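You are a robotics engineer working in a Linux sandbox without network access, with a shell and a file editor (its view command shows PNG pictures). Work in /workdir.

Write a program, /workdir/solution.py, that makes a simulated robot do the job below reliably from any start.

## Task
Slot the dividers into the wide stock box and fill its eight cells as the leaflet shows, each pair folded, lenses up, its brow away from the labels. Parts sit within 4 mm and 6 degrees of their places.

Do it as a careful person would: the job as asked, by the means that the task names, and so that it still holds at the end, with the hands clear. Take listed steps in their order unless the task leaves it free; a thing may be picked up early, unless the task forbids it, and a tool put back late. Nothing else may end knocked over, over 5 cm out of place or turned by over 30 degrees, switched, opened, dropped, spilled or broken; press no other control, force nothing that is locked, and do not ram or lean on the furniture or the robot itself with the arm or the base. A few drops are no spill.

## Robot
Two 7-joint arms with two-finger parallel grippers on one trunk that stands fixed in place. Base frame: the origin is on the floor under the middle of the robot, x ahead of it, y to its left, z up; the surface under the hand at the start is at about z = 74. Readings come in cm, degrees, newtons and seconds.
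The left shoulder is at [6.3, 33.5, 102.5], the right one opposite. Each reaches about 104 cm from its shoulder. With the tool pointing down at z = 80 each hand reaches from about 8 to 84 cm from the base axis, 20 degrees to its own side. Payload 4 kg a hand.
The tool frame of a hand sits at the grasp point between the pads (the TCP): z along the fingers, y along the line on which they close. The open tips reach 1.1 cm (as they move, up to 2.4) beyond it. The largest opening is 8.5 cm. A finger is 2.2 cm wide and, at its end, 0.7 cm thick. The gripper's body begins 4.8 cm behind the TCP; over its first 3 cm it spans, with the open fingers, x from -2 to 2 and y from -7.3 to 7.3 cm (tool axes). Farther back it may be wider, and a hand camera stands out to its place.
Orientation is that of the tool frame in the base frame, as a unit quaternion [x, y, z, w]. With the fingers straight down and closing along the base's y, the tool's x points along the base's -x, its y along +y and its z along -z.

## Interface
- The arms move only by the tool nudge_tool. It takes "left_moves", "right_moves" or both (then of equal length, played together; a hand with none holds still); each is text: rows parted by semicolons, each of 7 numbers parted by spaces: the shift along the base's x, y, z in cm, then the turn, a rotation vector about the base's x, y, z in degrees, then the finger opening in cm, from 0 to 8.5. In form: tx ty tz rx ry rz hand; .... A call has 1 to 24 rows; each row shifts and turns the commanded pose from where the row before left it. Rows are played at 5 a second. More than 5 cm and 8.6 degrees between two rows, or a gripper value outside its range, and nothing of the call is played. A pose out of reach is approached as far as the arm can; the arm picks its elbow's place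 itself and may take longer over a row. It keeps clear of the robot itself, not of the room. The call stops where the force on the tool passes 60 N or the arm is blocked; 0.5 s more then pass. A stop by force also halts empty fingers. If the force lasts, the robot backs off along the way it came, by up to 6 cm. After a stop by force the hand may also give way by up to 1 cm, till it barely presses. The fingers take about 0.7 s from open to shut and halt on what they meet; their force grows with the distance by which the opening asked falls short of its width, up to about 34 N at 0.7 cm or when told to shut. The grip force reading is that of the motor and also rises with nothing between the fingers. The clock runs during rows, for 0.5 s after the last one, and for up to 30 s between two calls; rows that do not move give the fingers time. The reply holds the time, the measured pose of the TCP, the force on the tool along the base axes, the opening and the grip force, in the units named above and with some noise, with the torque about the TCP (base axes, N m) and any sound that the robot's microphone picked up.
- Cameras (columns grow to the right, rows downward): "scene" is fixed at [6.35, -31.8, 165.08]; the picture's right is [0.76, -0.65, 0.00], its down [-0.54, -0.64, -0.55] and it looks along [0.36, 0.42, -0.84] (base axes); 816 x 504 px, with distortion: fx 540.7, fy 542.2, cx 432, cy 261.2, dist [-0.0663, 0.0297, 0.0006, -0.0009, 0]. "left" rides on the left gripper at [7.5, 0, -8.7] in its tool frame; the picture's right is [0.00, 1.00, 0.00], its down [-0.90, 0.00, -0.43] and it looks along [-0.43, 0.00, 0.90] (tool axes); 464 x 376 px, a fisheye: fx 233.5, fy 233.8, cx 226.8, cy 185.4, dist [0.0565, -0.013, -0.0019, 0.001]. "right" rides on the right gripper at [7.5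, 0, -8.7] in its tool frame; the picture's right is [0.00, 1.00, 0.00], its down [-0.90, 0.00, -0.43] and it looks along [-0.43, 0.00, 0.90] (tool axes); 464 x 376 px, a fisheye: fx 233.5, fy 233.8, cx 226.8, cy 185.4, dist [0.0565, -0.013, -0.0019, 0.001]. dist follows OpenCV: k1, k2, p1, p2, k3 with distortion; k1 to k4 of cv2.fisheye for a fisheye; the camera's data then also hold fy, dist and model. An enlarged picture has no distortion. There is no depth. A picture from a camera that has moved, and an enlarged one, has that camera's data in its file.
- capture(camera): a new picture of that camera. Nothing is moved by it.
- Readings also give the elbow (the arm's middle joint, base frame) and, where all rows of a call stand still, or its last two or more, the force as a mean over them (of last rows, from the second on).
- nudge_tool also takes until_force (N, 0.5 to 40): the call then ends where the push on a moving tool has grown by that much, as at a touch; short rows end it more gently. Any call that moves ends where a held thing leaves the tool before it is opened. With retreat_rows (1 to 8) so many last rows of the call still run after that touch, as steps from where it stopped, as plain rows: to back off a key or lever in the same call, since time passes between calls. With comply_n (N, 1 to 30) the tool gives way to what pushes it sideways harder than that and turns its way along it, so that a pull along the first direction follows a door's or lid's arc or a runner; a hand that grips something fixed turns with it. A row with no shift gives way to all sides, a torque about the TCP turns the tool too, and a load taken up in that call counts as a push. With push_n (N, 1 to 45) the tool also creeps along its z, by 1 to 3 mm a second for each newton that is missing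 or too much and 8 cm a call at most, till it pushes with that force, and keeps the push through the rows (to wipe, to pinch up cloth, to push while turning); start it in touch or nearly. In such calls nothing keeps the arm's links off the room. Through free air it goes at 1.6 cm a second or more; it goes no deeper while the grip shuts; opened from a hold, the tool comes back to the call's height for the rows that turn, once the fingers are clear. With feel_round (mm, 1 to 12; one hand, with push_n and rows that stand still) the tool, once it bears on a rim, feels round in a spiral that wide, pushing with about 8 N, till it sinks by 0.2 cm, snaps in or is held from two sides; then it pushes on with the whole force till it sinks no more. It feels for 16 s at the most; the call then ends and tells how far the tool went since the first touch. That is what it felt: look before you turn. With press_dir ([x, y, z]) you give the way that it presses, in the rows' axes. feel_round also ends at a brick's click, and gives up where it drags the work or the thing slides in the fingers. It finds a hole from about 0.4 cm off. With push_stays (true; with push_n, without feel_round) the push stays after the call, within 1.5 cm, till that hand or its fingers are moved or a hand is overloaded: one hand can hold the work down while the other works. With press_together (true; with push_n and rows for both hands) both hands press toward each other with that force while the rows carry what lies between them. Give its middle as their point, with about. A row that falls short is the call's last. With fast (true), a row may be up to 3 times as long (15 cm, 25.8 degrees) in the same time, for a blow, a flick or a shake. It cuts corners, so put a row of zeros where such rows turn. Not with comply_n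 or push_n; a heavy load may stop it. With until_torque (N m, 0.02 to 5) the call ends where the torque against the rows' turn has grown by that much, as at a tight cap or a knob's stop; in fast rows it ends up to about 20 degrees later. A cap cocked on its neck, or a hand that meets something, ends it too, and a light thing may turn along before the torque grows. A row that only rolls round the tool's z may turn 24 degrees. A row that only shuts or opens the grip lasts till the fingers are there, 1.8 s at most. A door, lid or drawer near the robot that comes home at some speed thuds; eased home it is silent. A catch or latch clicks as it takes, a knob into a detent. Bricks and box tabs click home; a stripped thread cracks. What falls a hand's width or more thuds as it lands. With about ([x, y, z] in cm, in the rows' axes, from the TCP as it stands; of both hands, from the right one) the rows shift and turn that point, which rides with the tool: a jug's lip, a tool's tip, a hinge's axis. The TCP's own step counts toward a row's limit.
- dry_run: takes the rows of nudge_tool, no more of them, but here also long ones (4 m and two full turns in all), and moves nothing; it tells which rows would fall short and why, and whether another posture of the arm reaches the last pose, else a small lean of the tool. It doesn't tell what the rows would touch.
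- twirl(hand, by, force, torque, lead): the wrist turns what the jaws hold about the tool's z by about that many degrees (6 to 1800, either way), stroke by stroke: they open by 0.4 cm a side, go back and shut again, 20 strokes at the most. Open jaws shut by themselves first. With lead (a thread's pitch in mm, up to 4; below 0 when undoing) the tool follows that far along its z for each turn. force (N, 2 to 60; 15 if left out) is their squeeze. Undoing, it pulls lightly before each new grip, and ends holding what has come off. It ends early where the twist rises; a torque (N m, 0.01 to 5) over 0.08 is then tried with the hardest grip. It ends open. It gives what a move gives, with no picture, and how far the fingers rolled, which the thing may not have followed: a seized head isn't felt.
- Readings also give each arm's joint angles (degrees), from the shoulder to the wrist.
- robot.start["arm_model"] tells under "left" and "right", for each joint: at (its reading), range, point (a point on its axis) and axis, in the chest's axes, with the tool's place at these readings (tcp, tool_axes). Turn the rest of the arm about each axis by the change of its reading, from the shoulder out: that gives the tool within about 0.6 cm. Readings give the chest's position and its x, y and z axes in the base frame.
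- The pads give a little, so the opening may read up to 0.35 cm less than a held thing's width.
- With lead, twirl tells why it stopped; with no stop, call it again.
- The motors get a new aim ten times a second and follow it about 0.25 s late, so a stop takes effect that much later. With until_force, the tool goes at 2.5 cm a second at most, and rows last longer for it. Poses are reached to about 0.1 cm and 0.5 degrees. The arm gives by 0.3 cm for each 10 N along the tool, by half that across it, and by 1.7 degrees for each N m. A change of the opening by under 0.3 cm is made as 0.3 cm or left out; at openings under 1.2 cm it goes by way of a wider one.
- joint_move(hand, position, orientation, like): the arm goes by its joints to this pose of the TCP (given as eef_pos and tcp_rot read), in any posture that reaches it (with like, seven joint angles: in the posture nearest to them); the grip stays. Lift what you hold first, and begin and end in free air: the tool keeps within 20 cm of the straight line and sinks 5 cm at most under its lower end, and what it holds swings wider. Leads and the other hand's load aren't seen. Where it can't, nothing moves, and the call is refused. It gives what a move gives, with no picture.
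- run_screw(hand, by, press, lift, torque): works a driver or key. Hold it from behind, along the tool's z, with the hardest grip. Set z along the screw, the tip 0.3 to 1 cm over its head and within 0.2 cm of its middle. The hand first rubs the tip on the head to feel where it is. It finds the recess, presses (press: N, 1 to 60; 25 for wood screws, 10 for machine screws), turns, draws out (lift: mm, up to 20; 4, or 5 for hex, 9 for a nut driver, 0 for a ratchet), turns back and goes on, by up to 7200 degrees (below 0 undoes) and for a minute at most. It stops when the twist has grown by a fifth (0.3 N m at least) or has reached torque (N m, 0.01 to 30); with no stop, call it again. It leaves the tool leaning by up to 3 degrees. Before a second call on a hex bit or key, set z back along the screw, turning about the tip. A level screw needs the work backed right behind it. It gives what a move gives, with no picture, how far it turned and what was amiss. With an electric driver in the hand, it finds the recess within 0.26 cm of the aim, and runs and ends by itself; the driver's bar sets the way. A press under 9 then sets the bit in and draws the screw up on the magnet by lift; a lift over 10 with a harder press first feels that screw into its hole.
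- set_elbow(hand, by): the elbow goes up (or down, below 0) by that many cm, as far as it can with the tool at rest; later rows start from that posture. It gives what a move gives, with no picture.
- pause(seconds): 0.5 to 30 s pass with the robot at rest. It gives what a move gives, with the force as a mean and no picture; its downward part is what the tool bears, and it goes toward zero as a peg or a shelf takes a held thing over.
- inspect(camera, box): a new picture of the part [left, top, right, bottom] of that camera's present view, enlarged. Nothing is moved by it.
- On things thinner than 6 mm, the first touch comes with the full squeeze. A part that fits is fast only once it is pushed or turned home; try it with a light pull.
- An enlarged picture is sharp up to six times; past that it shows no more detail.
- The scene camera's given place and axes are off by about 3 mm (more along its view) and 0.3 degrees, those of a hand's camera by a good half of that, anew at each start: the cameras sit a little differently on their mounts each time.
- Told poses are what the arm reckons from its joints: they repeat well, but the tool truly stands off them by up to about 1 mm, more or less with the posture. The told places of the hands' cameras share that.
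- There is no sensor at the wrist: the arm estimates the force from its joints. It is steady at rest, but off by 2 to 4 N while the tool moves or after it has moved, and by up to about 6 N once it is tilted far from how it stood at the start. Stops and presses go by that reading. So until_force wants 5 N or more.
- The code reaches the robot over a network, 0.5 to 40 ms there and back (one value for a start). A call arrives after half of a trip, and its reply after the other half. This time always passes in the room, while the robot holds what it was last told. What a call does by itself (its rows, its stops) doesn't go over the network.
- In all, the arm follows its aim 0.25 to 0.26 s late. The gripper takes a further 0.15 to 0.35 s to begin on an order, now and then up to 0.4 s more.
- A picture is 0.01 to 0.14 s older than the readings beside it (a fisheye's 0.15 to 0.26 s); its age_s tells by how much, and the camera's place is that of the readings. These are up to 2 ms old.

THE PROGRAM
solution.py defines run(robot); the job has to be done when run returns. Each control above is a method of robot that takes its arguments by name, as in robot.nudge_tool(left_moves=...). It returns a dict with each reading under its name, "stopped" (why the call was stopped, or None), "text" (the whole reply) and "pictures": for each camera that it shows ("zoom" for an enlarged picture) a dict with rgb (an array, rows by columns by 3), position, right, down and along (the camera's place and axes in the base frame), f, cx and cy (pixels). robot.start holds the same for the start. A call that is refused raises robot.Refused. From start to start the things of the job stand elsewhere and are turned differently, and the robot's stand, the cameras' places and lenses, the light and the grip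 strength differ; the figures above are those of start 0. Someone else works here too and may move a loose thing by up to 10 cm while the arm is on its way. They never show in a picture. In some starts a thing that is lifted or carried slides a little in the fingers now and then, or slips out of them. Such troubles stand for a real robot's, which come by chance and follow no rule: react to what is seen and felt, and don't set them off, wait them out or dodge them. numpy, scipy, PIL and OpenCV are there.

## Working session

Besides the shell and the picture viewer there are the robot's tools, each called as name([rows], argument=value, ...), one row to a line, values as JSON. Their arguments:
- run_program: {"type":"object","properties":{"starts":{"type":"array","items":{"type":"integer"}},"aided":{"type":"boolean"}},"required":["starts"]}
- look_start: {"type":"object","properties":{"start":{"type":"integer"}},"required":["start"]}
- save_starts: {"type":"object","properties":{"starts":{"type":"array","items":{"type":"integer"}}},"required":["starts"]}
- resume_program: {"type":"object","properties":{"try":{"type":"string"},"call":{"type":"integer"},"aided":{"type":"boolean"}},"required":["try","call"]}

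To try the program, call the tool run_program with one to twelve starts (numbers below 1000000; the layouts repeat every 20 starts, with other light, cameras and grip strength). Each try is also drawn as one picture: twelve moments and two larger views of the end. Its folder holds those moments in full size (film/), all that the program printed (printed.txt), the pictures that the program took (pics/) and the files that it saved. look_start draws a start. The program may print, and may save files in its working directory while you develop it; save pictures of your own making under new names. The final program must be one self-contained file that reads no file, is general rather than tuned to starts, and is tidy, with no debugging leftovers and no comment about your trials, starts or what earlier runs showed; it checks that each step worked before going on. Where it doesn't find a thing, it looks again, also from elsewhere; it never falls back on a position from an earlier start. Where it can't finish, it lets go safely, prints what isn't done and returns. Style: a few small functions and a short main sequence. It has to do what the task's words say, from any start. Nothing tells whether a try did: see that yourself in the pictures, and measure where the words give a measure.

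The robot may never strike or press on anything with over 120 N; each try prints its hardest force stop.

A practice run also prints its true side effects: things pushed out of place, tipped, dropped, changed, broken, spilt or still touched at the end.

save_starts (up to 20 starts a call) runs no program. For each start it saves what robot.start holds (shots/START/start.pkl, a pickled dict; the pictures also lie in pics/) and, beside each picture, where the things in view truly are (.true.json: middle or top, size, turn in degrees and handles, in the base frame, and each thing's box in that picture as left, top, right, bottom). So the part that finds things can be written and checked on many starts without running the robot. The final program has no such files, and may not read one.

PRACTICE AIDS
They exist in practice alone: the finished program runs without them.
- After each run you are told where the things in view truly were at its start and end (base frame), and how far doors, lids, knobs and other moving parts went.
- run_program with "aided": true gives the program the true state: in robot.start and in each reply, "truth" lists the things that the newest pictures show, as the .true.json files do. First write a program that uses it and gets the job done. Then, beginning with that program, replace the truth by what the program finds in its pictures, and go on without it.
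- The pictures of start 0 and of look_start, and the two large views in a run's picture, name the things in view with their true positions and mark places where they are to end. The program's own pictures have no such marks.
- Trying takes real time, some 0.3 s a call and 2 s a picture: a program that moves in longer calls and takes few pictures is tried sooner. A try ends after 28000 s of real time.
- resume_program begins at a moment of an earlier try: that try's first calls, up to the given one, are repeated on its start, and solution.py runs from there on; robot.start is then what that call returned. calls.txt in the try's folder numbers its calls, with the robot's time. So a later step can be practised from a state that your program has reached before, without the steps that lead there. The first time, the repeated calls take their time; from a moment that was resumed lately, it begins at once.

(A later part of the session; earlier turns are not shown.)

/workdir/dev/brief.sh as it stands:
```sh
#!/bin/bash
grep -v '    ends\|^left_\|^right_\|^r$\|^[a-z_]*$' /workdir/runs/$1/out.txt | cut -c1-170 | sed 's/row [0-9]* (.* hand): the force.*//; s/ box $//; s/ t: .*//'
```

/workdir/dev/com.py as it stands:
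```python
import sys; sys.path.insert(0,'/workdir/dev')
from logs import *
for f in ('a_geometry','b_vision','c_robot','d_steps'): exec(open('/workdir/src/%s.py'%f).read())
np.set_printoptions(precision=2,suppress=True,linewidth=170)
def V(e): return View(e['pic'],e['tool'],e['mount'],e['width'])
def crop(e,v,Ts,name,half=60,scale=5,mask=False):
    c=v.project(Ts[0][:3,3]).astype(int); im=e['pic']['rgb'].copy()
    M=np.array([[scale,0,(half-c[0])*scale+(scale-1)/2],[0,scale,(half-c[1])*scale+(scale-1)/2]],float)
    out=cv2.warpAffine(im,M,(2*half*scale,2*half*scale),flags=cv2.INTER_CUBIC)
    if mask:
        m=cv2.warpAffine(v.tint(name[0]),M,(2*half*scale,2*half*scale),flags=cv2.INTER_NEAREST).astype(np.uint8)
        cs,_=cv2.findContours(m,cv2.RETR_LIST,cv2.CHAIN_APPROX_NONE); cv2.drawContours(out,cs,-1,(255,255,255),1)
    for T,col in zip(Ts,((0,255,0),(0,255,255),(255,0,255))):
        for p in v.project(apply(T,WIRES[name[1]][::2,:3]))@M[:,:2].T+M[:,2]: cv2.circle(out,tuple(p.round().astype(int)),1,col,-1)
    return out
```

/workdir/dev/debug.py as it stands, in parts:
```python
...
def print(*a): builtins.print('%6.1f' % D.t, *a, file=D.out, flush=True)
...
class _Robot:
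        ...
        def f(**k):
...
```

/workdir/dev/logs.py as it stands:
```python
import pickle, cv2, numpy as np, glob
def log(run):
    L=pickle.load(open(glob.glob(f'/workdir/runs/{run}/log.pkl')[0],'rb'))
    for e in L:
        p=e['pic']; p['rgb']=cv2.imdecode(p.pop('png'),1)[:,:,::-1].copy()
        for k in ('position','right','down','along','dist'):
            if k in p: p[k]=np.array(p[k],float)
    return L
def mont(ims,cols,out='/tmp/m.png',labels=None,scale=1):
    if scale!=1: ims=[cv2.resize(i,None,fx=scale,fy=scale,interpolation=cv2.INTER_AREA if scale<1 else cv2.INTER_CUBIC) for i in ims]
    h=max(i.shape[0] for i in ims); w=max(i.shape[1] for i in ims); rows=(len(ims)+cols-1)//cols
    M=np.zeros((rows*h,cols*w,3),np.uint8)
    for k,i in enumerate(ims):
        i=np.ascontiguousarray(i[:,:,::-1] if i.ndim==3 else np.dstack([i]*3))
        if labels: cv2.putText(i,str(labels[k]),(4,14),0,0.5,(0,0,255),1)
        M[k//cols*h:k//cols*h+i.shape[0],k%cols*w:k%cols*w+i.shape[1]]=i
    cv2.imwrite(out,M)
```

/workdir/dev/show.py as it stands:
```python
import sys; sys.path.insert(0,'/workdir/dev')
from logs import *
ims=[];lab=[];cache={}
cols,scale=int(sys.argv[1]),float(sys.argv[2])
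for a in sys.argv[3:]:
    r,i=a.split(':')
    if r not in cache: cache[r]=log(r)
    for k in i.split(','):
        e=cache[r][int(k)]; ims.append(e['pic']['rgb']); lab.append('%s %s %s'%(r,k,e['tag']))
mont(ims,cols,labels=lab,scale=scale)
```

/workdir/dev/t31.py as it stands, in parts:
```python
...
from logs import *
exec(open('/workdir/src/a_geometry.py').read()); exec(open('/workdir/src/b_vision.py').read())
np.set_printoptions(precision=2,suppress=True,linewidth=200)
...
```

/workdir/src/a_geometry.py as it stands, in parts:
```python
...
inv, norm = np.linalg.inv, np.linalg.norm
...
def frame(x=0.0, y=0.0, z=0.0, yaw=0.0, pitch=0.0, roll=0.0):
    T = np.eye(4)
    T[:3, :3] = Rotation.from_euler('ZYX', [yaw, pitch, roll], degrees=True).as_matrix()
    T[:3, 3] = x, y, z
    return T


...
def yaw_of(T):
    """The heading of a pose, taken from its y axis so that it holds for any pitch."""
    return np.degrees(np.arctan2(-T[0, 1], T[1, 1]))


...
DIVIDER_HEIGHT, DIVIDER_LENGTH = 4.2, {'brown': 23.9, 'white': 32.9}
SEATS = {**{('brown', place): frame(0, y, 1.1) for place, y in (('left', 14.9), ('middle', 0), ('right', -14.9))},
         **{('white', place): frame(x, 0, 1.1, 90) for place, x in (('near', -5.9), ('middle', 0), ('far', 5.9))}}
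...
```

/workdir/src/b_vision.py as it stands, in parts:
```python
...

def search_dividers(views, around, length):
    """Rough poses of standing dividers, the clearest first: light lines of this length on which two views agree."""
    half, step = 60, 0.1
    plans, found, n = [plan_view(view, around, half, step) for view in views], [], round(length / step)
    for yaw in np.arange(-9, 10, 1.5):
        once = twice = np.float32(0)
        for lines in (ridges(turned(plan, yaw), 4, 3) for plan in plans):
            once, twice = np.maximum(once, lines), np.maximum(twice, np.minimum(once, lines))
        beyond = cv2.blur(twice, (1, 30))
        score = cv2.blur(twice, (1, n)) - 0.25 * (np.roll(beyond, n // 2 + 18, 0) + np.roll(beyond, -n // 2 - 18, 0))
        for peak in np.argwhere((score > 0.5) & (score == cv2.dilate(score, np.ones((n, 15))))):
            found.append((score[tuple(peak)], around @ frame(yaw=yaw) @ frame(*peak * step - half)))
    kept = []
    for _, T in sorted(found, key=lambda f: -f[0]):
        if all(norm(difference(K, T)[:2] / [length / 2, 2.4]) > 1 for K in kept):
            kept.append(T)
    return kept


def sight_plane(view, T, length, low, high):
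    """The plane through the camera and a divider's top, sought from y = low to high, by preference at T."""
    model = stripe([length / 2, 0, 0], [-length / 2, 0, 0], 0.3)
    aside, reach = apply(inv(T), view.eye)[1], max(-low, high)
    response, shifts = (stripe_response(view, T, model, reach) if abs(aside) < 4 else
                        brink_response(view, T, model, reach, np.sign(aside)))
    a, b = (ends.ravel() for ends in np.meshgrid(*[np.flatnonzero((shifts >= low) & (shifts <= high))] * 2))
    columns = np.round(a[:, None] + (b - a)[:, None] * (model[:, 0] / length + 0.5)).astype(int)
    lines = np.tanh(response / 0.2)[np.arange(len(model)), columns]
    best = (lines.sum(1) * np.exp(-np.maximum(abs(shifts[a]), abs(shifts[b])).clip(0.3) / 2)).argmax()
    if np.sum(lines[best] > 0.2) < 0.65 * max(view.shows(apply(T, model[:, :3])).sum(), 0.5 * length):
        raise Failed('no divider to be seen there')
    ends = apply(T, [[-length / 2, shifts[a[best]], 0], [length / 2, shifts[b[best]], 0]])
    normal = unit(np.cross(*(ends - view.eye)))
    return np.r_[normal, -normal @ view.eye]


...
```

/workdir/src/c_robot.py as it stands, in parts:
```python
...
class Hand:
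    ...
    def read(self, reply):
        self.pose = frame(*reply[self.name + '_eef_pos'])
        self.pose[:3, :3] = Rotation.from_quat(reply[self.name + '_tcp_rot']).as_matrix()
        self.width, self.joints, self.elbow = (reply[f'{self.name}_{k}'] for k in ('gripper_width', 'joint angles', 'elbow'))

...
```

run_program(starts=[51,57,42,58,44,40], aided=true)

```text
start 51: the program ran to its end; ended at 538 s after 363 calls; force stops 0; side effects: none; picture: runs/018_start51/film.png
truly, at the start (base frame, cm): brown divider middle [58.0, -24.7, 77.0], turned 0.0 degrees; white divider middle [70.1, 13.7, 77.0], turned -90.0 degrees; brown divider middle [58.0, -28.2, 77.0], turned 0.0 degrees; white divider middle [73.2, 13.7, 77.0], turned -90.0 degrees; brown divider middle [58.0, -31.7, 77.0], turned 0.0 degrees; white divider middle [76.3, 13.7, 77.0], turned -90.0 degrees; red sunglasses middle [72.3, -13.1, 76.2], turned -94.0 degrees; yellow sunglasses middle [47.4, 40.5, 76.2], turned -94.0 degrees; green sunglasses middle [55.7, -13.1, 76.2], turned -96.0 degrees; blue sunglasses middle [64.0, 40.5, 76.2], turned -96.0 degrees; red reading glasses middle [82.7, 38.0, 75.3], turned 11.0 degrees; yellow reading glasses middle [64.1, -13.1, 76.2], turned -88.0 degrees; green reading glasses middle [55.8, 40.5, 76.2], turned -88.0 degrees; blue reading glasses middle [47.5, -13.1, 76.2], turned -85.0 degrees; right temple arm middle [47.9, -12.5, 75.7], turned to 87.6 degrees (shut 88.0, open 0.0); left temple arm middle [48.0, -13.5, 75.1], turned to 85.0 degrees (shut 85.0, open 0.0)
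truly, at the end (base frame, cm): brown divider middle [55.0, 28.2, 77.4], turned 1.0 degrees; white divider middle [49.3, 13.3, 77.4], turned -89.0 degrees; brown divider middle [55.1, 13.4, 77.4], turned 1.0 degrees; white divider middle [55.2, 13.4, 77.4], turned -89.0 degrees; brown divider middle [55.3, -1.6, 77.4], turned 1.0 degrees; white divider middle [61.1, 13.4, 77.4], turned -89.0 degrees; red sunglasses middle [46.1, 21.0, 76.6], turned -90.0 degrees; yellow sunglasses middle [52.1, 20.7, 76.6], turned -89.0 degrees; green sunglasses middle [58.1, 20.6, 76.6], turned -88.0 degrees; blue sunglasses middle [64.1, 20.8, 76.6], turned -89.0 degrees; red reading glasses middle [46.4, 5.8, 76.6], turned -89.0 degrees; yellow reading glasses middle [52.4, 5.9, 76.6], turned -89.0 degrees; green reading glasses middle [58.2, 5.8, 76.6], turned -89.0 degrees; blue reading glasses middle [64.2, 6.0, 76.6], turned -89.0 degrees; left temple arm middle [47.0, 5.4, 75.5], turned to 85.0 degrees (shut 85.0, open 0.0); right temple arm middle [46.9, 6.4, 76.1], turned to 87.6 degrees (shut 88.0, open 0.0)
truly, parts that move: right temple arm turns from 88 (shut) to 0 (open) degrees: 87.6 at the start, 87.5 to 87.7 on the way, 87.6 at the end; left temple arm turns from 85 (shut) to 0 (open) degrees: 85 at the start, 80.4 to 85 on the way, 85 at the end; right temple arm turns from 88 (shut) to 0 (open) degrees: 87.6 at the start, 87.6 to 87.6 on the way, 87.6 at the end; right temple arm turns from 88 (shut) to 0 (open) degrees: 87.6 at the start, 87.6 to 87.6 on the way, 87.6 at the end; right temple arm turns from 88 (shut) to 0 (open) degrees: 87.6 at the start, 87.6 to 87.6 on the way, 87.6 at the end; left temple arm turns from 85 (shut) to 0 (open) degrees: 85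 at the start, 85 to 85 on the way, 85 at the end; left temple arm turns from 85 (shut) to 0 (open) degrees: 85 at the start, 85 to 85 on the way, 85 at the end; right temple arm turns from 88 (shut) to 0 (open) degrees: 87.6 at the start, 87.6 to 87.7 on the way, 87.7 at the end

start 57: the program ran to its end; ended at 616 s after 409 calls; force stops 0; side effects: none; picture: runs/018_start57/film.png
truly, at the start (base frame, cm): brown divider middle [48.0, -39.7, 77.0], turned 0.0 degrees; white divider middle [60.1, -1.3, 77.0], turned -90.0 degrees; brown divider middle [48.0, -43.2, 77.0], turned 0.0 degrees; white divider middle [63.2, -1.3, 77.0], turned -90.0 degrees; brown divider middle [48.0, -46.7, 77.0], turned 0.0 degrees; white divider middle [66.3, -1.3, 77.0], turned -90.0 degrees; red sunglasses middle [62.3, -28.1, 76.2], turned -94.0 degrees; yellow sunglasses middle [37.4, 25.5, 76.2], turned -94.0 degrees; green sunglasses middle [45.7, -28.1, 76.2], turned -96.0 degrees; blue sunglasses middle [54.0, 25.5, 76.2], turned -96.0 degrees; red reading glasses middle [71.0, 31.4, 75.5], turned -104.0 degrees; yellow reading glasses middle [54.1, -28.1, 76.2], turned -88.0 degrees; green reading glasses middle [45.8, 25.5, 76.2], turned -88.0 degrees; blue reading glasses middle [37.5, -28.1, 76.2], turned -85.0 degrees; right temple arm middle [46.3, 26.1, 75.7], turned to 87.6 degrees (shut 88.0, open 0.0); right temple arm middle [54.6, -27.5, 75.7], turned to 87.6 degrees (shut 88.0, open 0.0)
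truly, at the end (base frame, cm): brown divider middle [45.0, 14.2, 77.4], turned 0.0 degrees; white divider middle [39.2, -0.6, 77.4], turned -90.0 degrees; brown divider middle [45.1, -0.7, 77.4], turned 0.0 degrees; white divider middle [45.1, -0.6, 77.4], turned -90.0 degrees; brown divider middle [45.1, -15.5, 77.4], turned 0.0 degrees; white divider middle [51.0, -0.6, 77.4], turned -90.0 degrees; red sunglasses middle [36.2, 6.8, 76.6], turned -90.0 degrees; yellow sunglasses middle [42.2, 6.8, 76.6], turned -89.0 degrees; green sunglasses middle [47.9, 6.9, 76.6], turned -90.0 degrees; blue sunglasses middle [53.8, 6.7, 76.6], turned -89.0 degrees; red reading glasses middle [36.3, -8.1, 76.6], turned -89.0 degrees; yellow reading glasses middle [42.2, -8.1, 76.6], turned -89.0 degrees; green reading glasses middle [48.1, -8.0, 76.6], turned -89.0 degrees; blue reading glasses middle [54.0, -8.1, 76.6], turned -90.0 degrees; right temple arm middle [37.0, 7.4, 76.1], turned to 87.6 degrees (shut 88.0, open 0.0); left temple arm middle [42.7, -8.5, 75.5], turned to 85.0 degrees (shut 85.0, open 0.0)
truly, parts that move: right temple arm turns from 88 (shut) to 0 (open) degrees: 87.6 at the start, 87.6 to 87.6 on the way, 87.6 at the end; right temple arm turns from 88 (shut) to 0 (open) degrees: 87.6 at the start, 87.6 to 87.6 on the way, 87.6 at the end; right temple arm turns from 88 (shut) to 0 (open) degrees: 87.6 at the start, 87.4 to 87.7 on the way, 87.6 at the end; left temple arm turns from 85 (shut) to 0 (open) degrees: 85 at the start, 84.5 to 85 on the way, 85 at the end; right temple arm turns from 88 (shut) to 0 (open) degrees: 87.6 at the start, 87.6 to 87.6 on the way, 87.6 at the end; right temple arm turns from 88 (shut) to 0 (open) degrees: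 87.6 at the start, 87.6 to 87.6 on the way, 87.6 at the end; left temple arm turns from 85 (shut) to 0 (open) degrees: 85 at the start, 85 to 85 on the way, 85 at the end; left temple arm turns from 85 (shut) to 0 (open) degrees: 85 at the start, 85 to 85 on the way, 85 at the end

start 42: the program ran to its end; ended at 482 s after 319 calls; force stops 0; side effects: none; picture: runs/018_start42/film.png
truly, at the start (base frame, cm): brown divider middle [38.0, -34.7, 77.0], turned 0.0 degrees; white divider middle [50.1, 3.7, 77.0], turned -90.0 degrees; brown divider middle [38.0, -38.2, 77.0], turned 0.0 degrees; white divider middle [53.2, 3.7, 77.0], turned -90.0 degrees; brown divider middle [38.0, -41.7, 77.0], turned 0.0 degrees; white divider middle [56.3, 3.7, 77.0], turned -90.0 degrees; red sunglasses middle [52.3, -23.1, 76.2], turned -94.0 degrees; yellow sunglasses middle [27.4, 30.5, 76.2], turned -94.0 degrees; green sunglasses middle [35.7, -23.1, 76.2], turned -96.0 degrees; blue sunglasses middle [44.0, 30.5, 76.2], turned -96.0 degrees; red reading glasses middle [52.4, 30.5, 76.2], turned -85.0 degrees; yellow reading glasses middle [44.1, -23.1, 76.2], turned -88.0 degrees; green reading glasses middle [35.8, 30.5, 76.2], turned -88.0 degrees; blue reading glasses middle [27.5, -23.1, 76.2], turned -85.0 degrees; right temple arm middle [44.6, -22.5, 75.7], turned to 87.6 degrees (shut 88.0, open 0.0); left temple arm middle [44.6, -23.5, 75.1], turned to 85.0 degrees (shut 85.0, open 0.0)
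truly, at the end (base frame, cm): brown divider middle [34.8, 18.7, 77.4], turned 0.0 degrees; white divider middle [29.0, 3.8, 77.4], turned -90.0 degrees; brown divider middle [34.8, 3.8, 77.4], turned 0.0 degrees; white divider middle [34.7, 3.8, 77.4], turned -90.0 degrees; brown divider middle [34.8, -11.1, 77.4], turned 0.0 degrees; white divider middle [40.7, 3.8, 77.4], turned -90.0 degrees; red sunglasses middle [26.0, 11.0, 76.6], turned -89.0 degrees; yellow sunglasses middle [31.7, 11.0, 76.6], turned -90.0 degrees; green sunglasses middle [37.6, 11.2, 76.6], turned -89.0 degrees; blue sunglasses middle [43.8, 11.1, 76.6], turned -91.0 degrees; red reading glasses middle [26.1, -3.8, 76.6], turned -90.0 degrees; yellow reading glasses middle [31.8, -3.7, 76.6], turned -89.0 degrees; green reading glasses middle [37.6, -3.7, 76.6], turned -90.0 degrees; blue reading glasses middle [43.9, -3.8, 76.6], turned -90.0 degrees; right temple arm middle [38.4, 11.8, 76.1], turned to 87.6 degrees (shut 88.0, open 0.0); right temple arm middle [44.6, 11.7, 76.1], turned to 87.6 degrees (shut 88.0, open 0.0)
truly, parts that move: right temple arm turns from 88 (shut) to 0 (open) degrees: 87.6 at the start, 87.5 to 87.7 on the way, 87.7 at the end; left temple arm turns from 85 (shut) to 0 (open) degrees: 85 at the start, 84.9 to 85 on the way, 85 at the end; right temple arm turns from 88 (shut) to 0 (open) degrees: 87.6 at the start, 87.6 to 87.6 on the way, 87.6 at the end; right temple arm turns from 88 (shut) to 0 (open) degrees: 87.6 at the start, 87.6 to 87.6 on the way, 87.6 at the end; right temple arm turns from 88 (shut) to 0 (open) degrees: 87.6 at the start, 87.6 to 87.6 on the way, 87.6 at the end; left temple arm turns from 85 (shut) to 0 (open) degrees: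 85 at the start, 85 to 85 on the way, 85 at the end; left temple arm turns from 85 (shut) to 0 (open) degrees: 85 at the start, 85 to 85 on the way, 85 at the end; right temple arm turns from 88 (shut) to 0 (open) degrees: 87.6 at the start, 87.6 to 87.6 on the way, 87.6 at the end

start 58: the program ran to its end; ended at 522 s after 337 calls; force stops 0; side effects: none; picture: runs/018_start58/film.png
truly, at the start (base frame, cm): brown divider middle [43.0, -29.7, 77.0], turned 0.0 degrees; white divider middle [55.1, 8.7, 77.0], turned -90.0 degrees; brown divider middle [43.0, -33.2, 77.0], turned 0.0 degrees; white divider middle [58.2, 8.7, 77.0], turned -90.0 degrees; brown divider middle [43.0, -36.7, 77.0], turned 0.0 degrees; white divider middle [61.3, 8.7, 77.0], turned -90.0 degrees; red sunglasses middle [57.3, -18.1, 76.2], turned -94.0 degrees; yellow sunglasses middle [32.4, 35.5, 76.2], turned -94.0 degrees; green sunglasses middle [40.7, -18.1, 76.2], turned -96.0 degrees; blue sunglasses middle [49.0, 35.5, 76.2], turned -96.0 degrees; red reading glasses middle [65.9, 36.5, 75.6], turned -130.0 degrees; yellow reading glasses middle [49.1, -18.1, 76.2], turned -88.0 degrees; green reading glasses middle [40.8, 35.5, 76.2], turned -88.0 degrees; blue reading glasses middle [32.5, -18.1, 76.2], turned -85.0 degrees; right temple arm middle [49.6, -17.5, 75.7], turned to 87.6 degrees (shut 88.0, open 0.0); left temple arm middle [49.6, -18.5, 75.1], turned to 85.0 degrees (shut 85.0, open 0.0)
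truly, at the end (base frame, cm): brown divider middle [40.1, 24.5, 77.4], turned 0.0 degrees; white divider middle [34.1, 9.7, 77.4], turned -90.0 degrees; brown divider middle [40.0, 9.6, 77.4], turned 0.0 degrees; white divider middle [39.9, 9.6, 77.4], turned -90.0 degrees; brown divider middle [39.9, -5.2, 77.4], turned 0.0 degrees; white divider middle [45.9, 9.6, 77.4], turned -90.0 degrees; red sunglasses middle [31.1, 17.3, 76.6], turned -91.0 degrees; yellow sunglasses middle [36.9, 17.0, 76.6], turned -90.0 degrees; green sunglasses middle [43.1, 16.9, 76.6], turned -89.0 degrees; blue sunglasses middle [48.9, 16.9, 76.6], turned -90.0 degrees; red reading glasses middle [31.3, 2.3, 76.6], turned -90.0 degrees; yellow reading glasses middle [37.0, 2.2, 76.6], turned -90.0 degrees; green reading glasses middle [42.9, 2.1, 76.6], turned -90.0 degrees; blue reading glasses middle [48.8, 2.1, 76.6], turned -90.0 degrees; right temple arm middle [37.7, 17.5, 76.1], turned to 87.6 degrees (shut 88.0, open 0.0); left temple arm middle [43.5, 1.7, 75.5], turned to 85.0 degrees (shut 85.0, open 0.0)
truly, parts that move: right temple arm turns from 88 (shut) to 0 (open) degrees: 87.6 at the start, 87.5 to 87.7 on the way, 87.6 at the end; left temple arm turns from 85 (shut) to 0 (open) degrees: 85 at the start, 84.8 to 85 on the way, 85 at the end; right temple arm turns from 88 (shut) to 0 (open) degrees: 87.6 at the start, 87.6 to 87.6 on the way, 87.6 at the end; right temple arm turns from 88 (shut) to 0 (open) degrees: 87.6 at the start, 87.6 to 87.6 on the way, 87.6 at the end; right temple arm turns from 88 (shut) to 0 (open) degrees: 87.6 at the start, 87.6 to 87.6 on the way, 87.6 at the end; left temple arm turns from 85 (shut) to 0 (open) degrees: 85 at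 the start, 85 to 85 on the way, 85 at the end; left temple arm turns from 85 (shut) to 0 (open) degrees: 85 at the start, 85 to 85 on the way, 85 at the end; right temple arm turns from 88 (shut) to 0 (open) degrees: 87.6 at the start, 87.6 to 87.6 on the way, 87.6 at the end

start 44: the program ran to its end; ended at 478 s after 324 calls; force stops 0; side effects: none; picture: runs/018_start44/film.png
truly, at the start (base frame, cm): brown divider middle [54.9, -39.4, 77.0], turned 12.0 degrees; white divider middle [58.8, 0.7, 77.0], turned -78.0 degrees; brown divider middle [55.7, -42.8, 77.0], turned 12.0 degrees; white divider middle [61.8, 1.3, 77.0], turned -78.0 degrees; brown divider middle [56.4, -46.2, 77.0], turned 12.0 degrees; white divider middle [64.8, 2.0, 77.0], turned -78.0 degrees; red sunglasses middle [66.5, -25.1, 76.2], turned -82.0 degrees; yellow sunglasses middle [31.0, 22.2, 76.2], turned -82.0 degrees; green sunglasses middle [50.3, -28.5, 76.2], turned -84.0 degrees; blue sunglasses middle [47.2, 25.6, 76.2], turned -84.0 degrees; red reading glasses middle [69.5, 32.3, 75.3], turned -138.0 degrees; yellow reading glasses middle [58.4, -26.8, 76.2], turned -76.0 degrees; green reading glasses middle [39.2, 23.9, 76.2], turned -76.0 degrees; blue reading glasses middle [42.2, -30.2, 76.2], turned -73.0 degrees; right temple arm middle [58.8, -26.1, 75.7], turned to 87.6 degrees (shut 88.0, open 0.0); right temple arm middle [42.5, -29.6, 75.7], turned to 87.6 degrees (shut 88.0, open 0.0)
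truly, at the end (base frame, cm): brown divider middle [40.9, 13.0, 77.4], turned 12.0 degrees; white divider middle [38.2, -2.8, 77.4], turned -78.0 degrees; brown divider middle [44.0, -1.6, 77.4], turned 12.0 degrees; white divider middle [44.0, -1.6, 77.4], turned -78.0 degrees; brown divider middle [47.0, -16.2, 77.4], turned 12.0 degrees; white divider middle [49.7, -0.4, 77.4], turned -78.0 degrees; red sunglasses middle [33.8, 3.8, 76.6], turned -78.0 degrees; yellow sunglasses middle [39.4, 4.9, 76.6], turned -78.0 degrees; green sunglasses middle [45.4, 6.2, 76.6], turned -78.0 degrees; blue sunglasses middle [51.1, 7.4, 76.6], turned -79.0 degrees; red reading glasses middle [37.1, -10.8, 76.6], turned -78.0 degrees; yellow reading glasses middle [42.6, -9.4, 76.6], turned -78.0 degrees; green reading glasses middle [48.3, -8.4, 76.6], turned -78.0 degrees; blue reading glasses middle [54.2, -7.0, 76.6], turned -78.0 degrees; right temple arm middle [46.1, 6.9, 76.1], turned to 87.6 degrees (shut 88.0, open 0.0); right temple arm middle [51.8, 8.0, 76.1], turned to 87.6 degrees (shut 88.0, open 0.0)
truly, parts that move: right temple arm turns from 88 (shut) to 0 (open) degrees: 87.6 at the start, 87.6 to 87.6 on the way, 87.6 at the end; right temple arm turns from 88 (shut) to 0 (open) degrees: 87.6 at the start, 87.6 to 87.6 on the way, 87.6 at the end; right temple arm turns from 88 (shut) to 0 (open) degrees: 87.6 at the start, 87.5 to 87.7 on the way, 87.6 at the end; left temple arm turns from 85 (shut) to 0 (open) degrees: 85 at the start, 84.8 to 85 on the way, 85 at the end; right temple arm turns from 88 (shut) to 0 (open) degrees: 87.6 at the start, 87.6 to 87.6 on the way, 87.6 at the end; right temple arm turns from 88 (shut) to 0 (open) degrees: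 87.6 at the start, 87.6 to 87.6 on the way, 87.6 at the end; left temple arm turns from 85 (shut) to 0 (open) degrees: 85 at the start, 85 to 85 on the way, 85 at the end; left temple arm turns from 85 (shut) to 0 (open) degrees: 85 at the start, 85 to 85 on the way, 85 at the end

start 40: the program ran to its end; ended at 608 s after 410 calls; force stops 0; side effects: none; picture: runs/018_start40/film.png
truly, at the start (base frame, cm): brown divider middle [48.0, -24.7, 77.0], turned 0.0 degrees; white divider middle [60.1, 13.7, 77.0], turned -90.0 degrees; brown divider middle [48.0, -28.2, 77.0], turned 0.0 degrees; white divider middle [63.2, 13.7, 77.0], turned -90.0 degrees; brown divider middle [48.0, -31.7, 77.0], turned 0.0 degrees; white divider middle [66.3, 13.7, 77.0], turned -90.0 degrees; red sunglasses middle [62.3, -13.1, 76.2], turned -94.0 degrees; yellow sunglasses middle [37.4, 40.5, 76.2], turned -94.0 degrees; green sunglasses middle [45.7, -13.1, 76.2], turned -96.0 degrees; blue sunglasses middle [54.0, 40.5, 76.2], turned -96.0 degrees; red reading glasses middle [62.4, 40.5, 76.2], turned -85.0 degrees; yellow reading glasses middle [54.1, -13.1, 76.2], turned -88.0 degrees; green reading glasses middle [45.8, 40.5, 76.2], turned -88.0 degrees; blue reading glasses middle [37.5, -13.1, 76.2], turned -85.0 degrees; right temple arm middle [46.3, 41.1, 75.7], turned to 87.6 degrees (shut 88.0, open 0.0); left temple arm middle [46.3, 40.1, 75.1], turned to 85.0 degrees (shut 85.0, open 0.0)
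truly, at the end (base frame, cm): brown divider middle [45.2, 29.4, 77.4], turned 0.0 degrees; white divider middle [51.0, 14.5, 77.4], turned -90.0 degrees; brown divider middle [45.2, 14.5, 77.4], turned 0.0 degrees; white divider middle [39.3, 14.6, 77.4], turned -90.0 degrees; brown divider middle [45.2, -0.4, 77.4], turned 0.0 degrees; white divider middle [45.2, 14.6, 77.4], turned -90.0 degrees; red sunglasses middle [36.6, 21.8, 76.6], turned -90.0 degrees; yellow sunglasses middle [42.3, 21.7, 76.6], turned -90.0 degrees; green sunglasses middle [48.2, 21.9, 76.6], turned -90.0 degrees; blue sunglasses middle [54.1, 21.8, 76.6], turned -88.0 degrees; red reading glasses middle [36.4, 7.0, 76.6], turned -89.0 degrees; yellow reading glasses middle [42.2, 7.2, 76.6], turned -90.0 degrees; green reading glasses middle [48.2, 7.0, 76.6], turned -89.0 degrees; blue reading glasses middle [54.2, 7.2, 76.6], turned -90.0 degrees; right temple arm middle [37.4, 22.4, 76.1], turned to 87.6 degrees (shut 88.0, open 0.0); left temple arm middle [36.9, 6.6, 75.5], turned to 85.0 degrees (shut 85.0, open 0.0)
truly, parts that move: right temple arm turns from 88 (shut) to 0 (open) degrees: 87.6 at the start, 87.5 to 87.7 on the way, 87.6 at the end; left temple arm turns from 85 (shut) to 0 (open) degrees: 85 at the start, 84.9 to 85 on the way, 85 at the end; right temple arm turns from 88 (shut) to 0 (open) degrees: 87.6 at the start, 87.6 to 87.6 on the way, 87.6 at the end; right temple arm turns from 88 (shut) to 0 (open) degrees: 87.6 at the start, 87.6 to 87.6 on the way, 87.6 at the end; right temple arm turns from 88 (shut) to 0 (open) degrees: 87.6 at the start, 87.6 to 87.6 on the way, 87.6 at the end; right temple arm turns from 88 (shut) to 0 (open) degrees: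 87.6 at the start, 87.6 to 87.6 on the way, 87.6 at the end; left temple arm turns from 85 (shut) to 0 (open) degrees: 85 at the start, 85 to 85 on the way, 85 at the end; left temple arm turns from 85 (shut) to 0 (open) degrees: 85 at the start, 85 to 85 on the way, 85 at the end
```

```bash
cd /workdir; ls runs/018_start51; cat runs/018_start51/printed.txt | head; for s in 51 57 42 58 44 40; do echo == $s; dev/brief.sh 018_start$s | grep ': \|TRUTH\|CAP\|SHORT\|joint_move\|real\|calib\|support\|stop' | cut -c1-140 | head -30; done
```

```text
calls.txt
film
film.png
joints.pkl
log.pkl
out.txt
pics
printed.txt
solution.py
== 51
  27.5     box support 0.72 calibrate 2
  27.5     box support 0.73 calibrate 2
  27.5     box support 0.46 calibrate 2
  27.5     box support 0.70 calibrate 2
  29.4     box support 0.68 calibrate 3
  29.4     box support 0.74 calibrate 3
  29.4     box support 0.83 calibrate 3
  29.4     box support 0.74 calibrate 3
  29.4     box support 0.83 calibrate 3
  29.4 calibrated [55.49 13.71 78.28] 0.2 [-0.01 0.01 -0.12 0.25]
  38.3     box support 0.74 calibrate 5
  38.3     box support 0.81 calibrate 5
  38.3 calibrated [55.45 13.76 78.26] -0.1 [-0.05 0.06 -0.14 -0.07]
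 203.4     stop call 126 left [55.38, 16.18, 79.71] F [0.3, -0.3, 0.0] w 0.29 
 251.1     box support 0.81 set_pair_down 50
 259.5     box support 0.74 locate_pair 51
 259.5     box support 0.39 locate_pair 51
 259.5     box support 0.34 locate_pair 51
 259.5     box support 0.34 locate_pair 51
 271.5 green sunglasses: it has moved
 319.6     box support 0.74 set_pair_down 67
 348.1     box support 0.81 set_pair_down 73
 377.8     stop call 250 left [45.35, 17.57, 78.04] F [1.6, -0.3, 2.3] w 5.24 
 483.8     stop call 319 left [79.48, 35.91, 77.26] F [0.7, -0.7, 1.3] w 5.72 
 533.5 Done: all dividers and all pairs are in their places.
 538.0 real 694 cpu 40 calls 363 pics 117 elbow 30
== 57
  20.7     joint_move right [16 7 -13 102 8 61 -32] -> [16 7 -13 102 8 61 -32]
  28.6     box support 0.74 calibrate 3
  28.6     box support 0.83 calibrate 3
  28.6 calibrated [45.72 -1.21 78.31] -0.0 [0.22 0.09 -0.09 -0.04]
  36.6     box support 0.79 calibrate 5
  36.6     box support 0.81 calibrate 5
  36.6 calibrated [45.51 -1.21 78.24] -0.2 [0.01 0.09 -0.16 -0.20]
  76.3     box support 0.71 insert_divider 18
 112.9     stop call 69 right [45.12, -0.98, 80.16] F [0.4, -0.1, 3.1] w 0.28 
 114.0     stop call 70 right [45.11, -0.95, 80.16] F [2.0, 0.4, 1.8] w 0.28 
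 219.6     stop call 143 right [50.99, -3.61, 79.95] F [1.3, -0.2, 2.9] w 0.28 
 246.1     box support 0.79 set_pair_down 50
 301.3     box support 0.72 set_pair_down 62
 331.2     box support 0.79 set_pair_down 68
 417.6     stop call 280 right [40.9, -4.96, 78.29] F [1.3, 0.3, 3.1] w 4.91 
 447.4     stop call 297 left [51.12, 24.38, 85.05] F [2.9, 0.0, 1.8] w 4.52 row 24 (left hand): the arm was blocked (upper ar
 447.4 red reading glasses: the left hand was stopped on its way
 450.3     stop call 299 left [54.27, 24.56, 85.39] F [2.9, -0.2, 1.6] w 4.52 row 7 (left hand): the arm was blocked (upper arm
 480.6 red reading glasses: the fingers did not close on it
 507.0     stop call 332 left [49.41, 23.54, 83.94] F [2.9, 0.5, 2.1] w 4.33 row 2 (left hand): the arm was blocked (upper arm
 507.0 red reading glasses: the left hand was stopped on its way
 509.1     stop call 334 left [49.42, 23.2, 85.29] F [3.6, -0.2, 1.9] w 4.33 row 3 (left hand): the arm was blocked (upper arm
 511.6     stop call 335 left [50.89, 22.1, 85.23] F [4.0, -0.9, 0.8] w 4.33 row 4 (left hand): the arm was blocked (upper arm
 531.3     joint_move left [42 20 -14 93 -161 -60 117] -> [44 28 3 79 6 66 -44]
 573.5     box support 0.53 range_pair 119
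 611.6 Done: all dividers and all pairs are in their places.
 615.9 real 774 cpu 43 calls 409 pics 132 elbow 54
== 42
  20.2     joint_move right [16 7 -13 102 9 62 -32] -> [16 7 -13 102 9 62 -32]
  28.5     box support 0.81 calibrate 3
  28.5     box support 0.82 calibrate 3
  28.5 calibrated [35.61 3.58 78.23] 0.3 [0.11 -0.12 -0.17 0.26]
  37.0     box support 0.81 calibrate 5
  37.0     box support 0.85 calibrate 5
  37.0 calibrated [35.52 3.65 78.30] 0.1 [0.02 -0.05 -0.10 0.13]
 108.7     stop call 67 right [35.09, 4.11, 79.82] F [-0.8, 2.6, 1.3] w 0.29 
 248.3     box support 0.81 set_pair_down 50
 279.1     stop call 181 right [36.61, 14.15, 81.65] F [-0.3, 2.3, -0.6] w 5.0 
 281.3     stop call 182 right [36.51, 14.25, 78.57] F [-0.2, 1.7, 2.6] w 5.0 
 310.6     stop call 201 left [30.89, 14.02, 78.73] F [-0.3, 0.7, 0.3] w 5.04 
 335.6     box support 0.74 set_pair_down 68
 365.9     stop call 238 right [42.85, -0.67, 78.46] F [-0.8, 1.4, 1.3] w 5.0 
 423.4     stop call 277 right [30.47, -0.58, 78.29] F [-1.0, 2.2, 2.2] w 4.91 
 477.7 Done: all dividers and all pairs are in their places.
 481.6 real 629 cpu 37 calls 319 pics 102 elbow 37
== 58
  20.9     joint_move right [15 7 -14 102 9 61 -32] -> [15 7 -14 102 9 61 -32]
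  29.6     box support 0.78 calibrate 3
  29.6     box support 0.84 calibrate 3
  29.6 calibrated [40.30 8.96 78.24] 0.1 [-0.20 0.26 -0.16 0.12]
  37.6     box support 0.78 calibrate 5
  37.6     box support 0.79 calibrate 5
  37.6 calibrated [40.56 8.76 78.27] -0.1 [0.06 0.06 -0.13 -0.05]
 117.3     stop call 69 right [40.03, 9.41, 80.02] F [-0.1, -1.4, 1.0] w 0.29 
 179.8     stop call 107 left [34.26, 11.94, 79.78] F [0.5, 0.4, 1.0] w 0.29 
 205.8     stop call 125 left [39.9, 12.05, 79.8] F [0.1, 0.3, -0.3] w 0.29 
 265.2     box support 0.74 locate_pair 51
 265.2     box support 0.50 locate_pair 51
 265.2     box support 0.42 locate_pair 51
 265.2     box support 0.53 locate_pair 51
 341.1 red sunglasses: it has moved
 393.7     stop call 253 right [47.49, 5.25, 78.35] F [0.3, -0.4, 0.6] w 4.92 
 450.5     stop call 292 right [35.62, 5.37, 78.31] F [-0.3, -1.0, 1.4] w 4.96 
 518.9 Done: all dividers and all pairs are in their places.
 522.4 real 653 cpu 37 calls 337 pics 107 elbow 33
== 44
  20.3     joint_move right [17 7 -12 102 8 61 -32] -> [17 7 -12 102 8 61 -32]
  27.8     box support 0.73 calibrate 3
  27.8     box support 0.84 calibrate 3
  27.8 calibrated [44.57 -2.31 78.33] 12.1 [0.06 -0.02 -0.07 0.06]
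  35.6     box support 0.72 calibrate 5
  35.6     box support 0.82 calibrate 5
  35.6 calibrated [44.41 -2.29 78.22] 12.0 [-0.08 0.03 -0.18 -0.01]
 145.0     box support 0.81 locate_divider 31
 187.2     stop call 122 right [44.58, -4.43, 79.77] F [-0.4, 0.4, 4.1] w 0.28 
 195.4     box support 0.37 locate_divider 41
 234.4     box support 0.83 set_pair_down 50
 294.9     stop call 200 left [37.87, 7.56, 78.55] F [-1.2, -0.4, 3.1] w 5.04 
 320.5     box support 0.74 set_pair_down 68
 408.7     stop call 278 right [40.61, -6.72, 78.33] F [-1.0, 0.5, 2.9] w 4.92 
 474.1 Done: all dividers and all pairs are in their places.
 478.3 real 634 cpu 36 calls 324 pics 102 elbow 43
== 40
  26.4     box support 0.62 calibrate 3
  26.4     box support 0.84 calibrate 3
  26.4 calibrated [45.40 13.81 78.38] 0.2 [-0.10 0.11 -0.02 0.17]
  34.4     box support 0.63 calibrate 5
  34.4     box support 0.83 calibrate 5
  34.4 calibrated [45.56 13.63 78.39] 0.0 [0.06 -0.07 -0.01 0.02]
 187.0     stop call 110 left [39.45, 16.64, 79.77] F [0.9, -1.6, -1.2] w 0.29 
 192.6     box support 0.79 locate_divider 34
 212.9     stop call 128 left [45.29, 16.56, 79.72] F [1.2, -0.1, 0.8] w 0.29 
 220.0     box support 0.69 locate_divider 41
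 220.0     box support 0.46 locate_divider 41
 220.0     box support 0.47 locate_divider 41
 220.0     box support 0.32 locate_divider 41
 224.0     box support 0.65 locate_divider 43
 227.5     box support 0.76 locate_divider 45
 227.5     box support 0.81 locate_divider 45
 227.5     box support 0.79 locate_divider 45
 227.5     box support 0.74 locate_divider 45
 229.8 far white divider: it does not stand where it was
 237.1     box support 0.53 locate_divider 48
 241.0     box support 0.51 locate_divider 50
 246.2     stop call 158 left [71.21, 21.24, 80.96] F [0.0, 0.5, -1.3] w 1.4 
 247.4     stop call 159 left [71.24, 21.25, 80.69] F [-0.4, 1.2, -1.0] w 1.4 
 248.3     stop call 160 left [71.27, 21.25, 80.61] F [-0.7, 0.0, -0.4] w 1.4 
 251.4 far white divider: the fingers did not close on it
 260.5     box support 0.51 locate_divider 53
 264.2     box support 0.49 locate_divider 55
 268.1     box support 0.58 locate_divider 57
 270.1 far white divider: it does not stand where it was
 349.4     box support 0.76 set_pair_down 79
```

```bash
cd /workdir; dev/brief.sh 018_start40 | awk '/== white divider middle/{f=1} /== blue sun/{f=0} f' | cut -c1-170; python dev/show.py 3 0.9 018_start40:41,42,43,45,46,47
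```

```text
 195.2 == white divider middle call 116
 195.2   plan left yaw 180 grasp [-2.82 0.00 0.32]
 199.2   divider at [21.04 -0.32 0.70] yaw -90.1 pitch 0.0 from rough [-0.09 -0.13 -0.02] err [-0.12 -0.03 0.04] true top 79.1 tilt 0
 212.9     stop call 128 left [45.29, 16.56, 79.72] F [1.2, -0.1, 0.8] w 0.29 
 212.9     feel left 0.16 w 0.29
 215.7   plan left yaw 180 grasp [-2.82 0.00 0.32]
 218.1   divider at [-0.04 -0.03 1.17] yaw -89.8 pitch -0.6 from rough [0.00 0.00 0.06] err [-0.10 -0.07 -0.06] true top 79.5 tilt 0 box [0.01 0.03 -0.01 -0.15]
 218.1 == white divider far call 134
 218.1   plan left yaw 180 grasp [-2.82 0.00 0.32]
 220.0     box support 0.69 locate_divider 41
 220.0     box support 0.46 locate_divider 41
 220.0     box support 0.47 locate_divider 41
 220.0     box support 0.32 locate_divider 41
 224.0     box support 0.65 locate_divider 43
 227.5     box support 0.76 locate_divider 45
 227.5     box support 0.81 locate_divider 45
 227.5     box support 0.79 locate_divider 45
 227.5     box support 0.74 locate_divider 45
 229.8 far white divider: it does not stand where it was
 233.0   plan left yaw 180 grasp [-2.82 0.00 0.32]
 237.1     box support 0.53 locate_divider 48
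 241.0     box support 0.51 locate_divider 50
 242.8   divider at [25.49 4.77 0.70] yaw -97.9 pitch 0.0 from rough [1.23 0.95 0.02] err [6.24 -9.95 -0.01] true top 79.1 tilt 0
 246.2     stop call 158 left [71.21, 21.24, 80.96] F [0.0, 0.5, -1.3] w 1.4 
 247.4     stop call 159 left [71.24, 21.25, 80.69] F [-0.4, 1.2, -1.0] w 1.4 
 248.3     stop call 160 left [71.27, 21.25, 80.61] F [-0.7, 0.0, -0.4] w 1.4 
 248.3     feel left 1.18 w 1.4
 251.4 far white divider: the fingers did not close on it
 256.4   plan left yaw 180 grasp [-2.82 0.00 0.32]
 260.5     box support 0.51 locate_divider 53
 264.2     box support 0.49 locate_divider 55
 268.1     box support 0.58 locate_divider 57
 270.1 far white divider: it does not stand where it was
 280.7     set_elbow left [-2 37 42 89 -39 56 56] -> [-14 33 22 88 -25 50 46]
 297.2 survey 10
 297.2   plan right yaw 0 grasp [-2.82 0.00 0.32]
 307.5   divider at [14.83 0.10 0.69] yaw 90.2 pitch -0.0 from rough [0.22 -0.04 0.00] err [-0.25 -0.01 0.01] true top 79.1 tilt 0 box [-0.04 0.11 -0.01 -0.20]
 309.7     set_elbow right [16 60 -44 52 28 68 42] -> [29 54 -8 53 -6 66 59]
 322.0     feel left 0.18 w 0.29
 325.6   plan right yaw 0 grasp [-2.82 0.00 0.32]
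 328.8   divider at [5.81 -0.04 0.68] yaw 89.9 pitch 0.4 from rough [0.00 -0.04 -0.44] err [-0.20 0.12 0.42] true top 79.5 tilt 0 box [0.01 0.13 -0.00 0.04]
```

View /tmp/m.png

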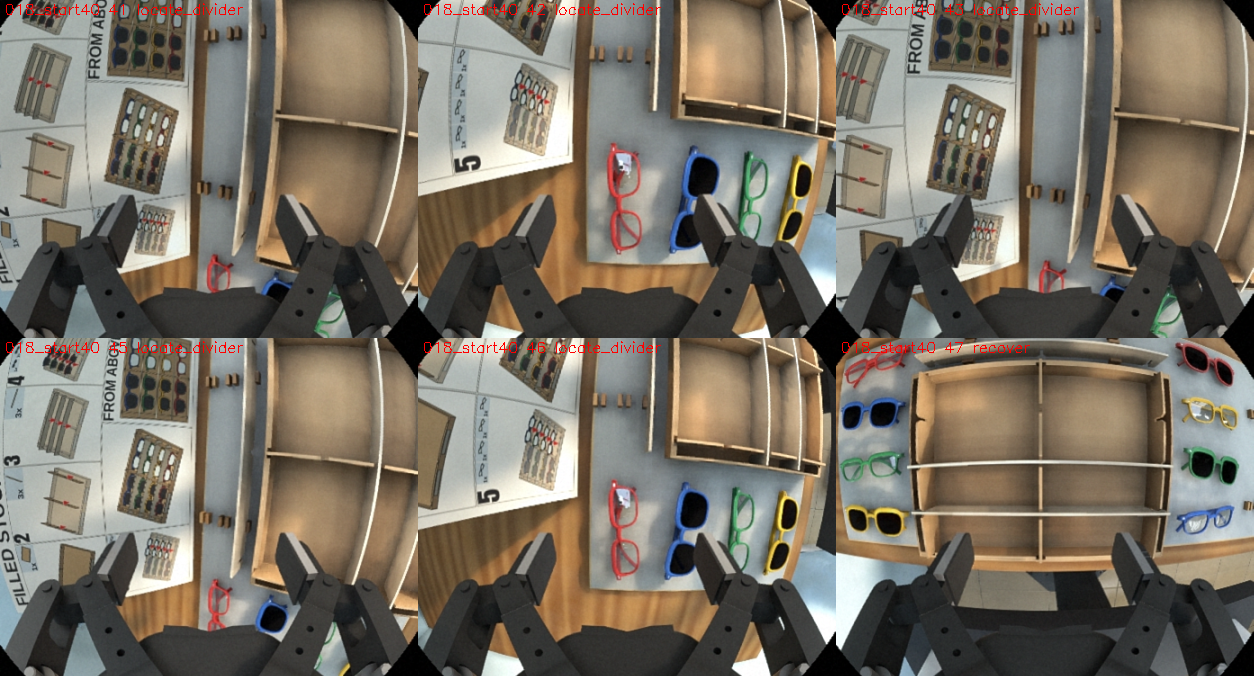

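```bash
cd /workdir; cat dev/t26.py; cat > dev/t26.py <<'E'
exec(open('/workdir/dev/com.py').read())
src=open('/workdir/src/b_vision.py').read()
exec(src[src.index('def search_dividers'):src.index('def sight_plane')].replace('kept.append(T)','kept.append(T); SC.append(_)'))
for run in sys.argv[1:]:
    L=log(run); E=[e for e in L if e['tag']=='survey'][:10]
    if not E: continue
    views=[V(e) for e in E]; box=E[-1]['box']; s=run
    for kind in ('brown','white'):
        SC=[]; around=box@frame(z=0.7,yaw=yaw_of(SEATS[kind,'middle']))
        F=search_dividers(views,around,DIVIDER_LENGTH[kind])
        s+=' |'+''.join(' %.2f(%.1f,%.1f,%d)'%(c,*(inv(box)@T)[:2,3],round(yaw_of(inv(around)@T))) for c,T in zip(SC,F) if not np.all(abs((inv(box)@T)[:2,3])<(13.2,17.7)))
    print(s)
E
python dev/t26.py 018_start40 018_start51 018_start57 018_start42 018_start58 018_start44 017_start22 017_start23 017_start37 017_start38 016_start20 016_start21 016_start24 016_start31; python dev/show.py 4 0.7 018_start40:6,7,8,9,10,11,12,13
```

```text
import sys; sys.path.insert(0,'/workdir/dev'); sys.path.insert(0,'/workdir')
from logs import *
exec(open('/workdir/src/a_geometry.py').read()); exec(open('/workdir/src/b_vision.py').read())
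np.set_printoptions(precision=2,suppress=True,linewidth=200)
L=log(sys.argv[1])
S=[e for e in L if e['tag']=='survey'][:10]
views=[View(e['pic'],e['tool'],e['mount'],e['width']) for e in S]; box=S[-1]['box']
around=box@frame(z=0.7,yaw=90)
print([ (inv(box)@T)[:2,3].round(2) for T in search_dividers(views,around,32.9)])
ims=[]
for v in views:
    p=plan_view(v,around@frame(0,-17.7),20,0.1); r=ridges(p,4,3)
    ims.append(np.hstack([np.clip(np.exp(p[:,130:270,:3])-8,0,255),np.dstack([r[:,130:270]*255]*3)]).astype(np.uint8))
mont(ims,5)
018_start40 | 0.88(3.5,-42.0,2) 0.80(3.8,-45.5,0) 0.79(4.9,-38.4,0) | 1.00(20.9,-0.3,0) 0.96(17.9,-0.3,0) 0.87(14.6,-3.5,2) 0.52(24.4,5.6,-7)
018_start51 | 0.95(3.0,-42.1,0) 0.80(4.7,-38.5,0) 0.71(2.6,-45.6,0) | 1.00(21.0,0.1,0) 0.98(17.9,-0.2,0) 0.90(14.4,-0.4,0)
018_start57 | 0.91(3.5,-42.0,0) 0.88(4.4,-38.5,0) 0.66(2.9,-45.8,2) | 0.99(21.0,-0.6,0) 0.99(17.8,0.3,2) 0.94(14.7,-2.6,2) 0.54(17.7,-17.0,-2)
018_start42 | 0.87(4.6,-41.9,0) 0.82(4.6,-38.5,0) 0.70(2.4,-45.5,0) | 0.97(17.8,-0.2,0) 0.94(20.9,-0.2,0) 0.90(14.5,-2.9,-2)
018_start58 | 0.89(4.4,-41.8,0) 0.80(4.6,-38.3,0) 0.67(4.8,-45.4,0) | 1.00(21.1,-0.0,0) 0.98(18.0,-0.2,0) 0.93(14.4,-0.3,0)
018_start44 | 0.92(2.7,-42.1,0) 0.86(4.2,-38.6,0) 0.76(4.8,-45.7,0) | 1.00(21.2,-0.2,0) 0.97(18.1,-0.2,0) 0.97(14.5,-0.7,0)
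017_start22 | 0.88(2.9,-42.0,0) 0.66(2.4,-45.8,0) 0.61(5.6,-38.5,0) | 0.99(21.1,-0.1,0) 0.96(18.0,-0.3,0) 0.92(14.7,-0.8,-2)
017_start23 | 0.92(2.7,-42.3,0) 0.82(3.1,-38.7,0) 0.68(5.4,-46.0,-2) | 1.00(21.0,-0.3,0) 1.00(17.9,-0.1,0) 0.94(14.9,-0.1,0)
017_start37 | 0.93(3.7,-41.9,0) 0.79(5.2,-38.4,0) 0.74(4.7,-45.5,0) | 1.00(21.1,-0.1,0) 0.98(17.9,-0.3,0) 0.92(14.6,-0.5,0)
017_start38 | 0.91(2.5,-41.8,0) 0.82(4.3,-38.5,0) 0.70(5.1,-45.4,0) | 0.99(21.0,0.2,0) 0.98(17.9,-0.1,0) 0.88(14.4,-0.5,0)
016_start20 | 0.90(3.1,-42.0,0) 0.84(4.0,-38.6,0) 0.73(5.0,-45.6,0) | 1.00(20.8,-0.0,0) 0.97(17.8,-0.2,0) 0.92(14.7,-0.3,0)
016_start21 | 0.95(3.6,-41.8,0) 0.88(3.4,-38.2,0) 0.75(5.0,-45.4,0) | 0.99(21.0,-0.1,0) 0.97(18.0,-0.2,0) 0.91(14.4,-0.2,0)
016_start24 | 0.95(3.2,-41.9,0) 0.88(4.0,-38.5,0) 0.82(4.6,-45.5,0) | 0.99(20.9,-0.2,0) 0.90(17.8,-0.3,0) 0.82(14.5,5.6,2)
016_start31 | 0.94(3.1,-41.9,0) 0.80(4.8,-38.4,0) 0.79(3.7,-45.4,0) | 1.00(21.1,-0.0,0) 0.99(18.0,-0.1,0) 0.98(14.9,-0.0,0)
```

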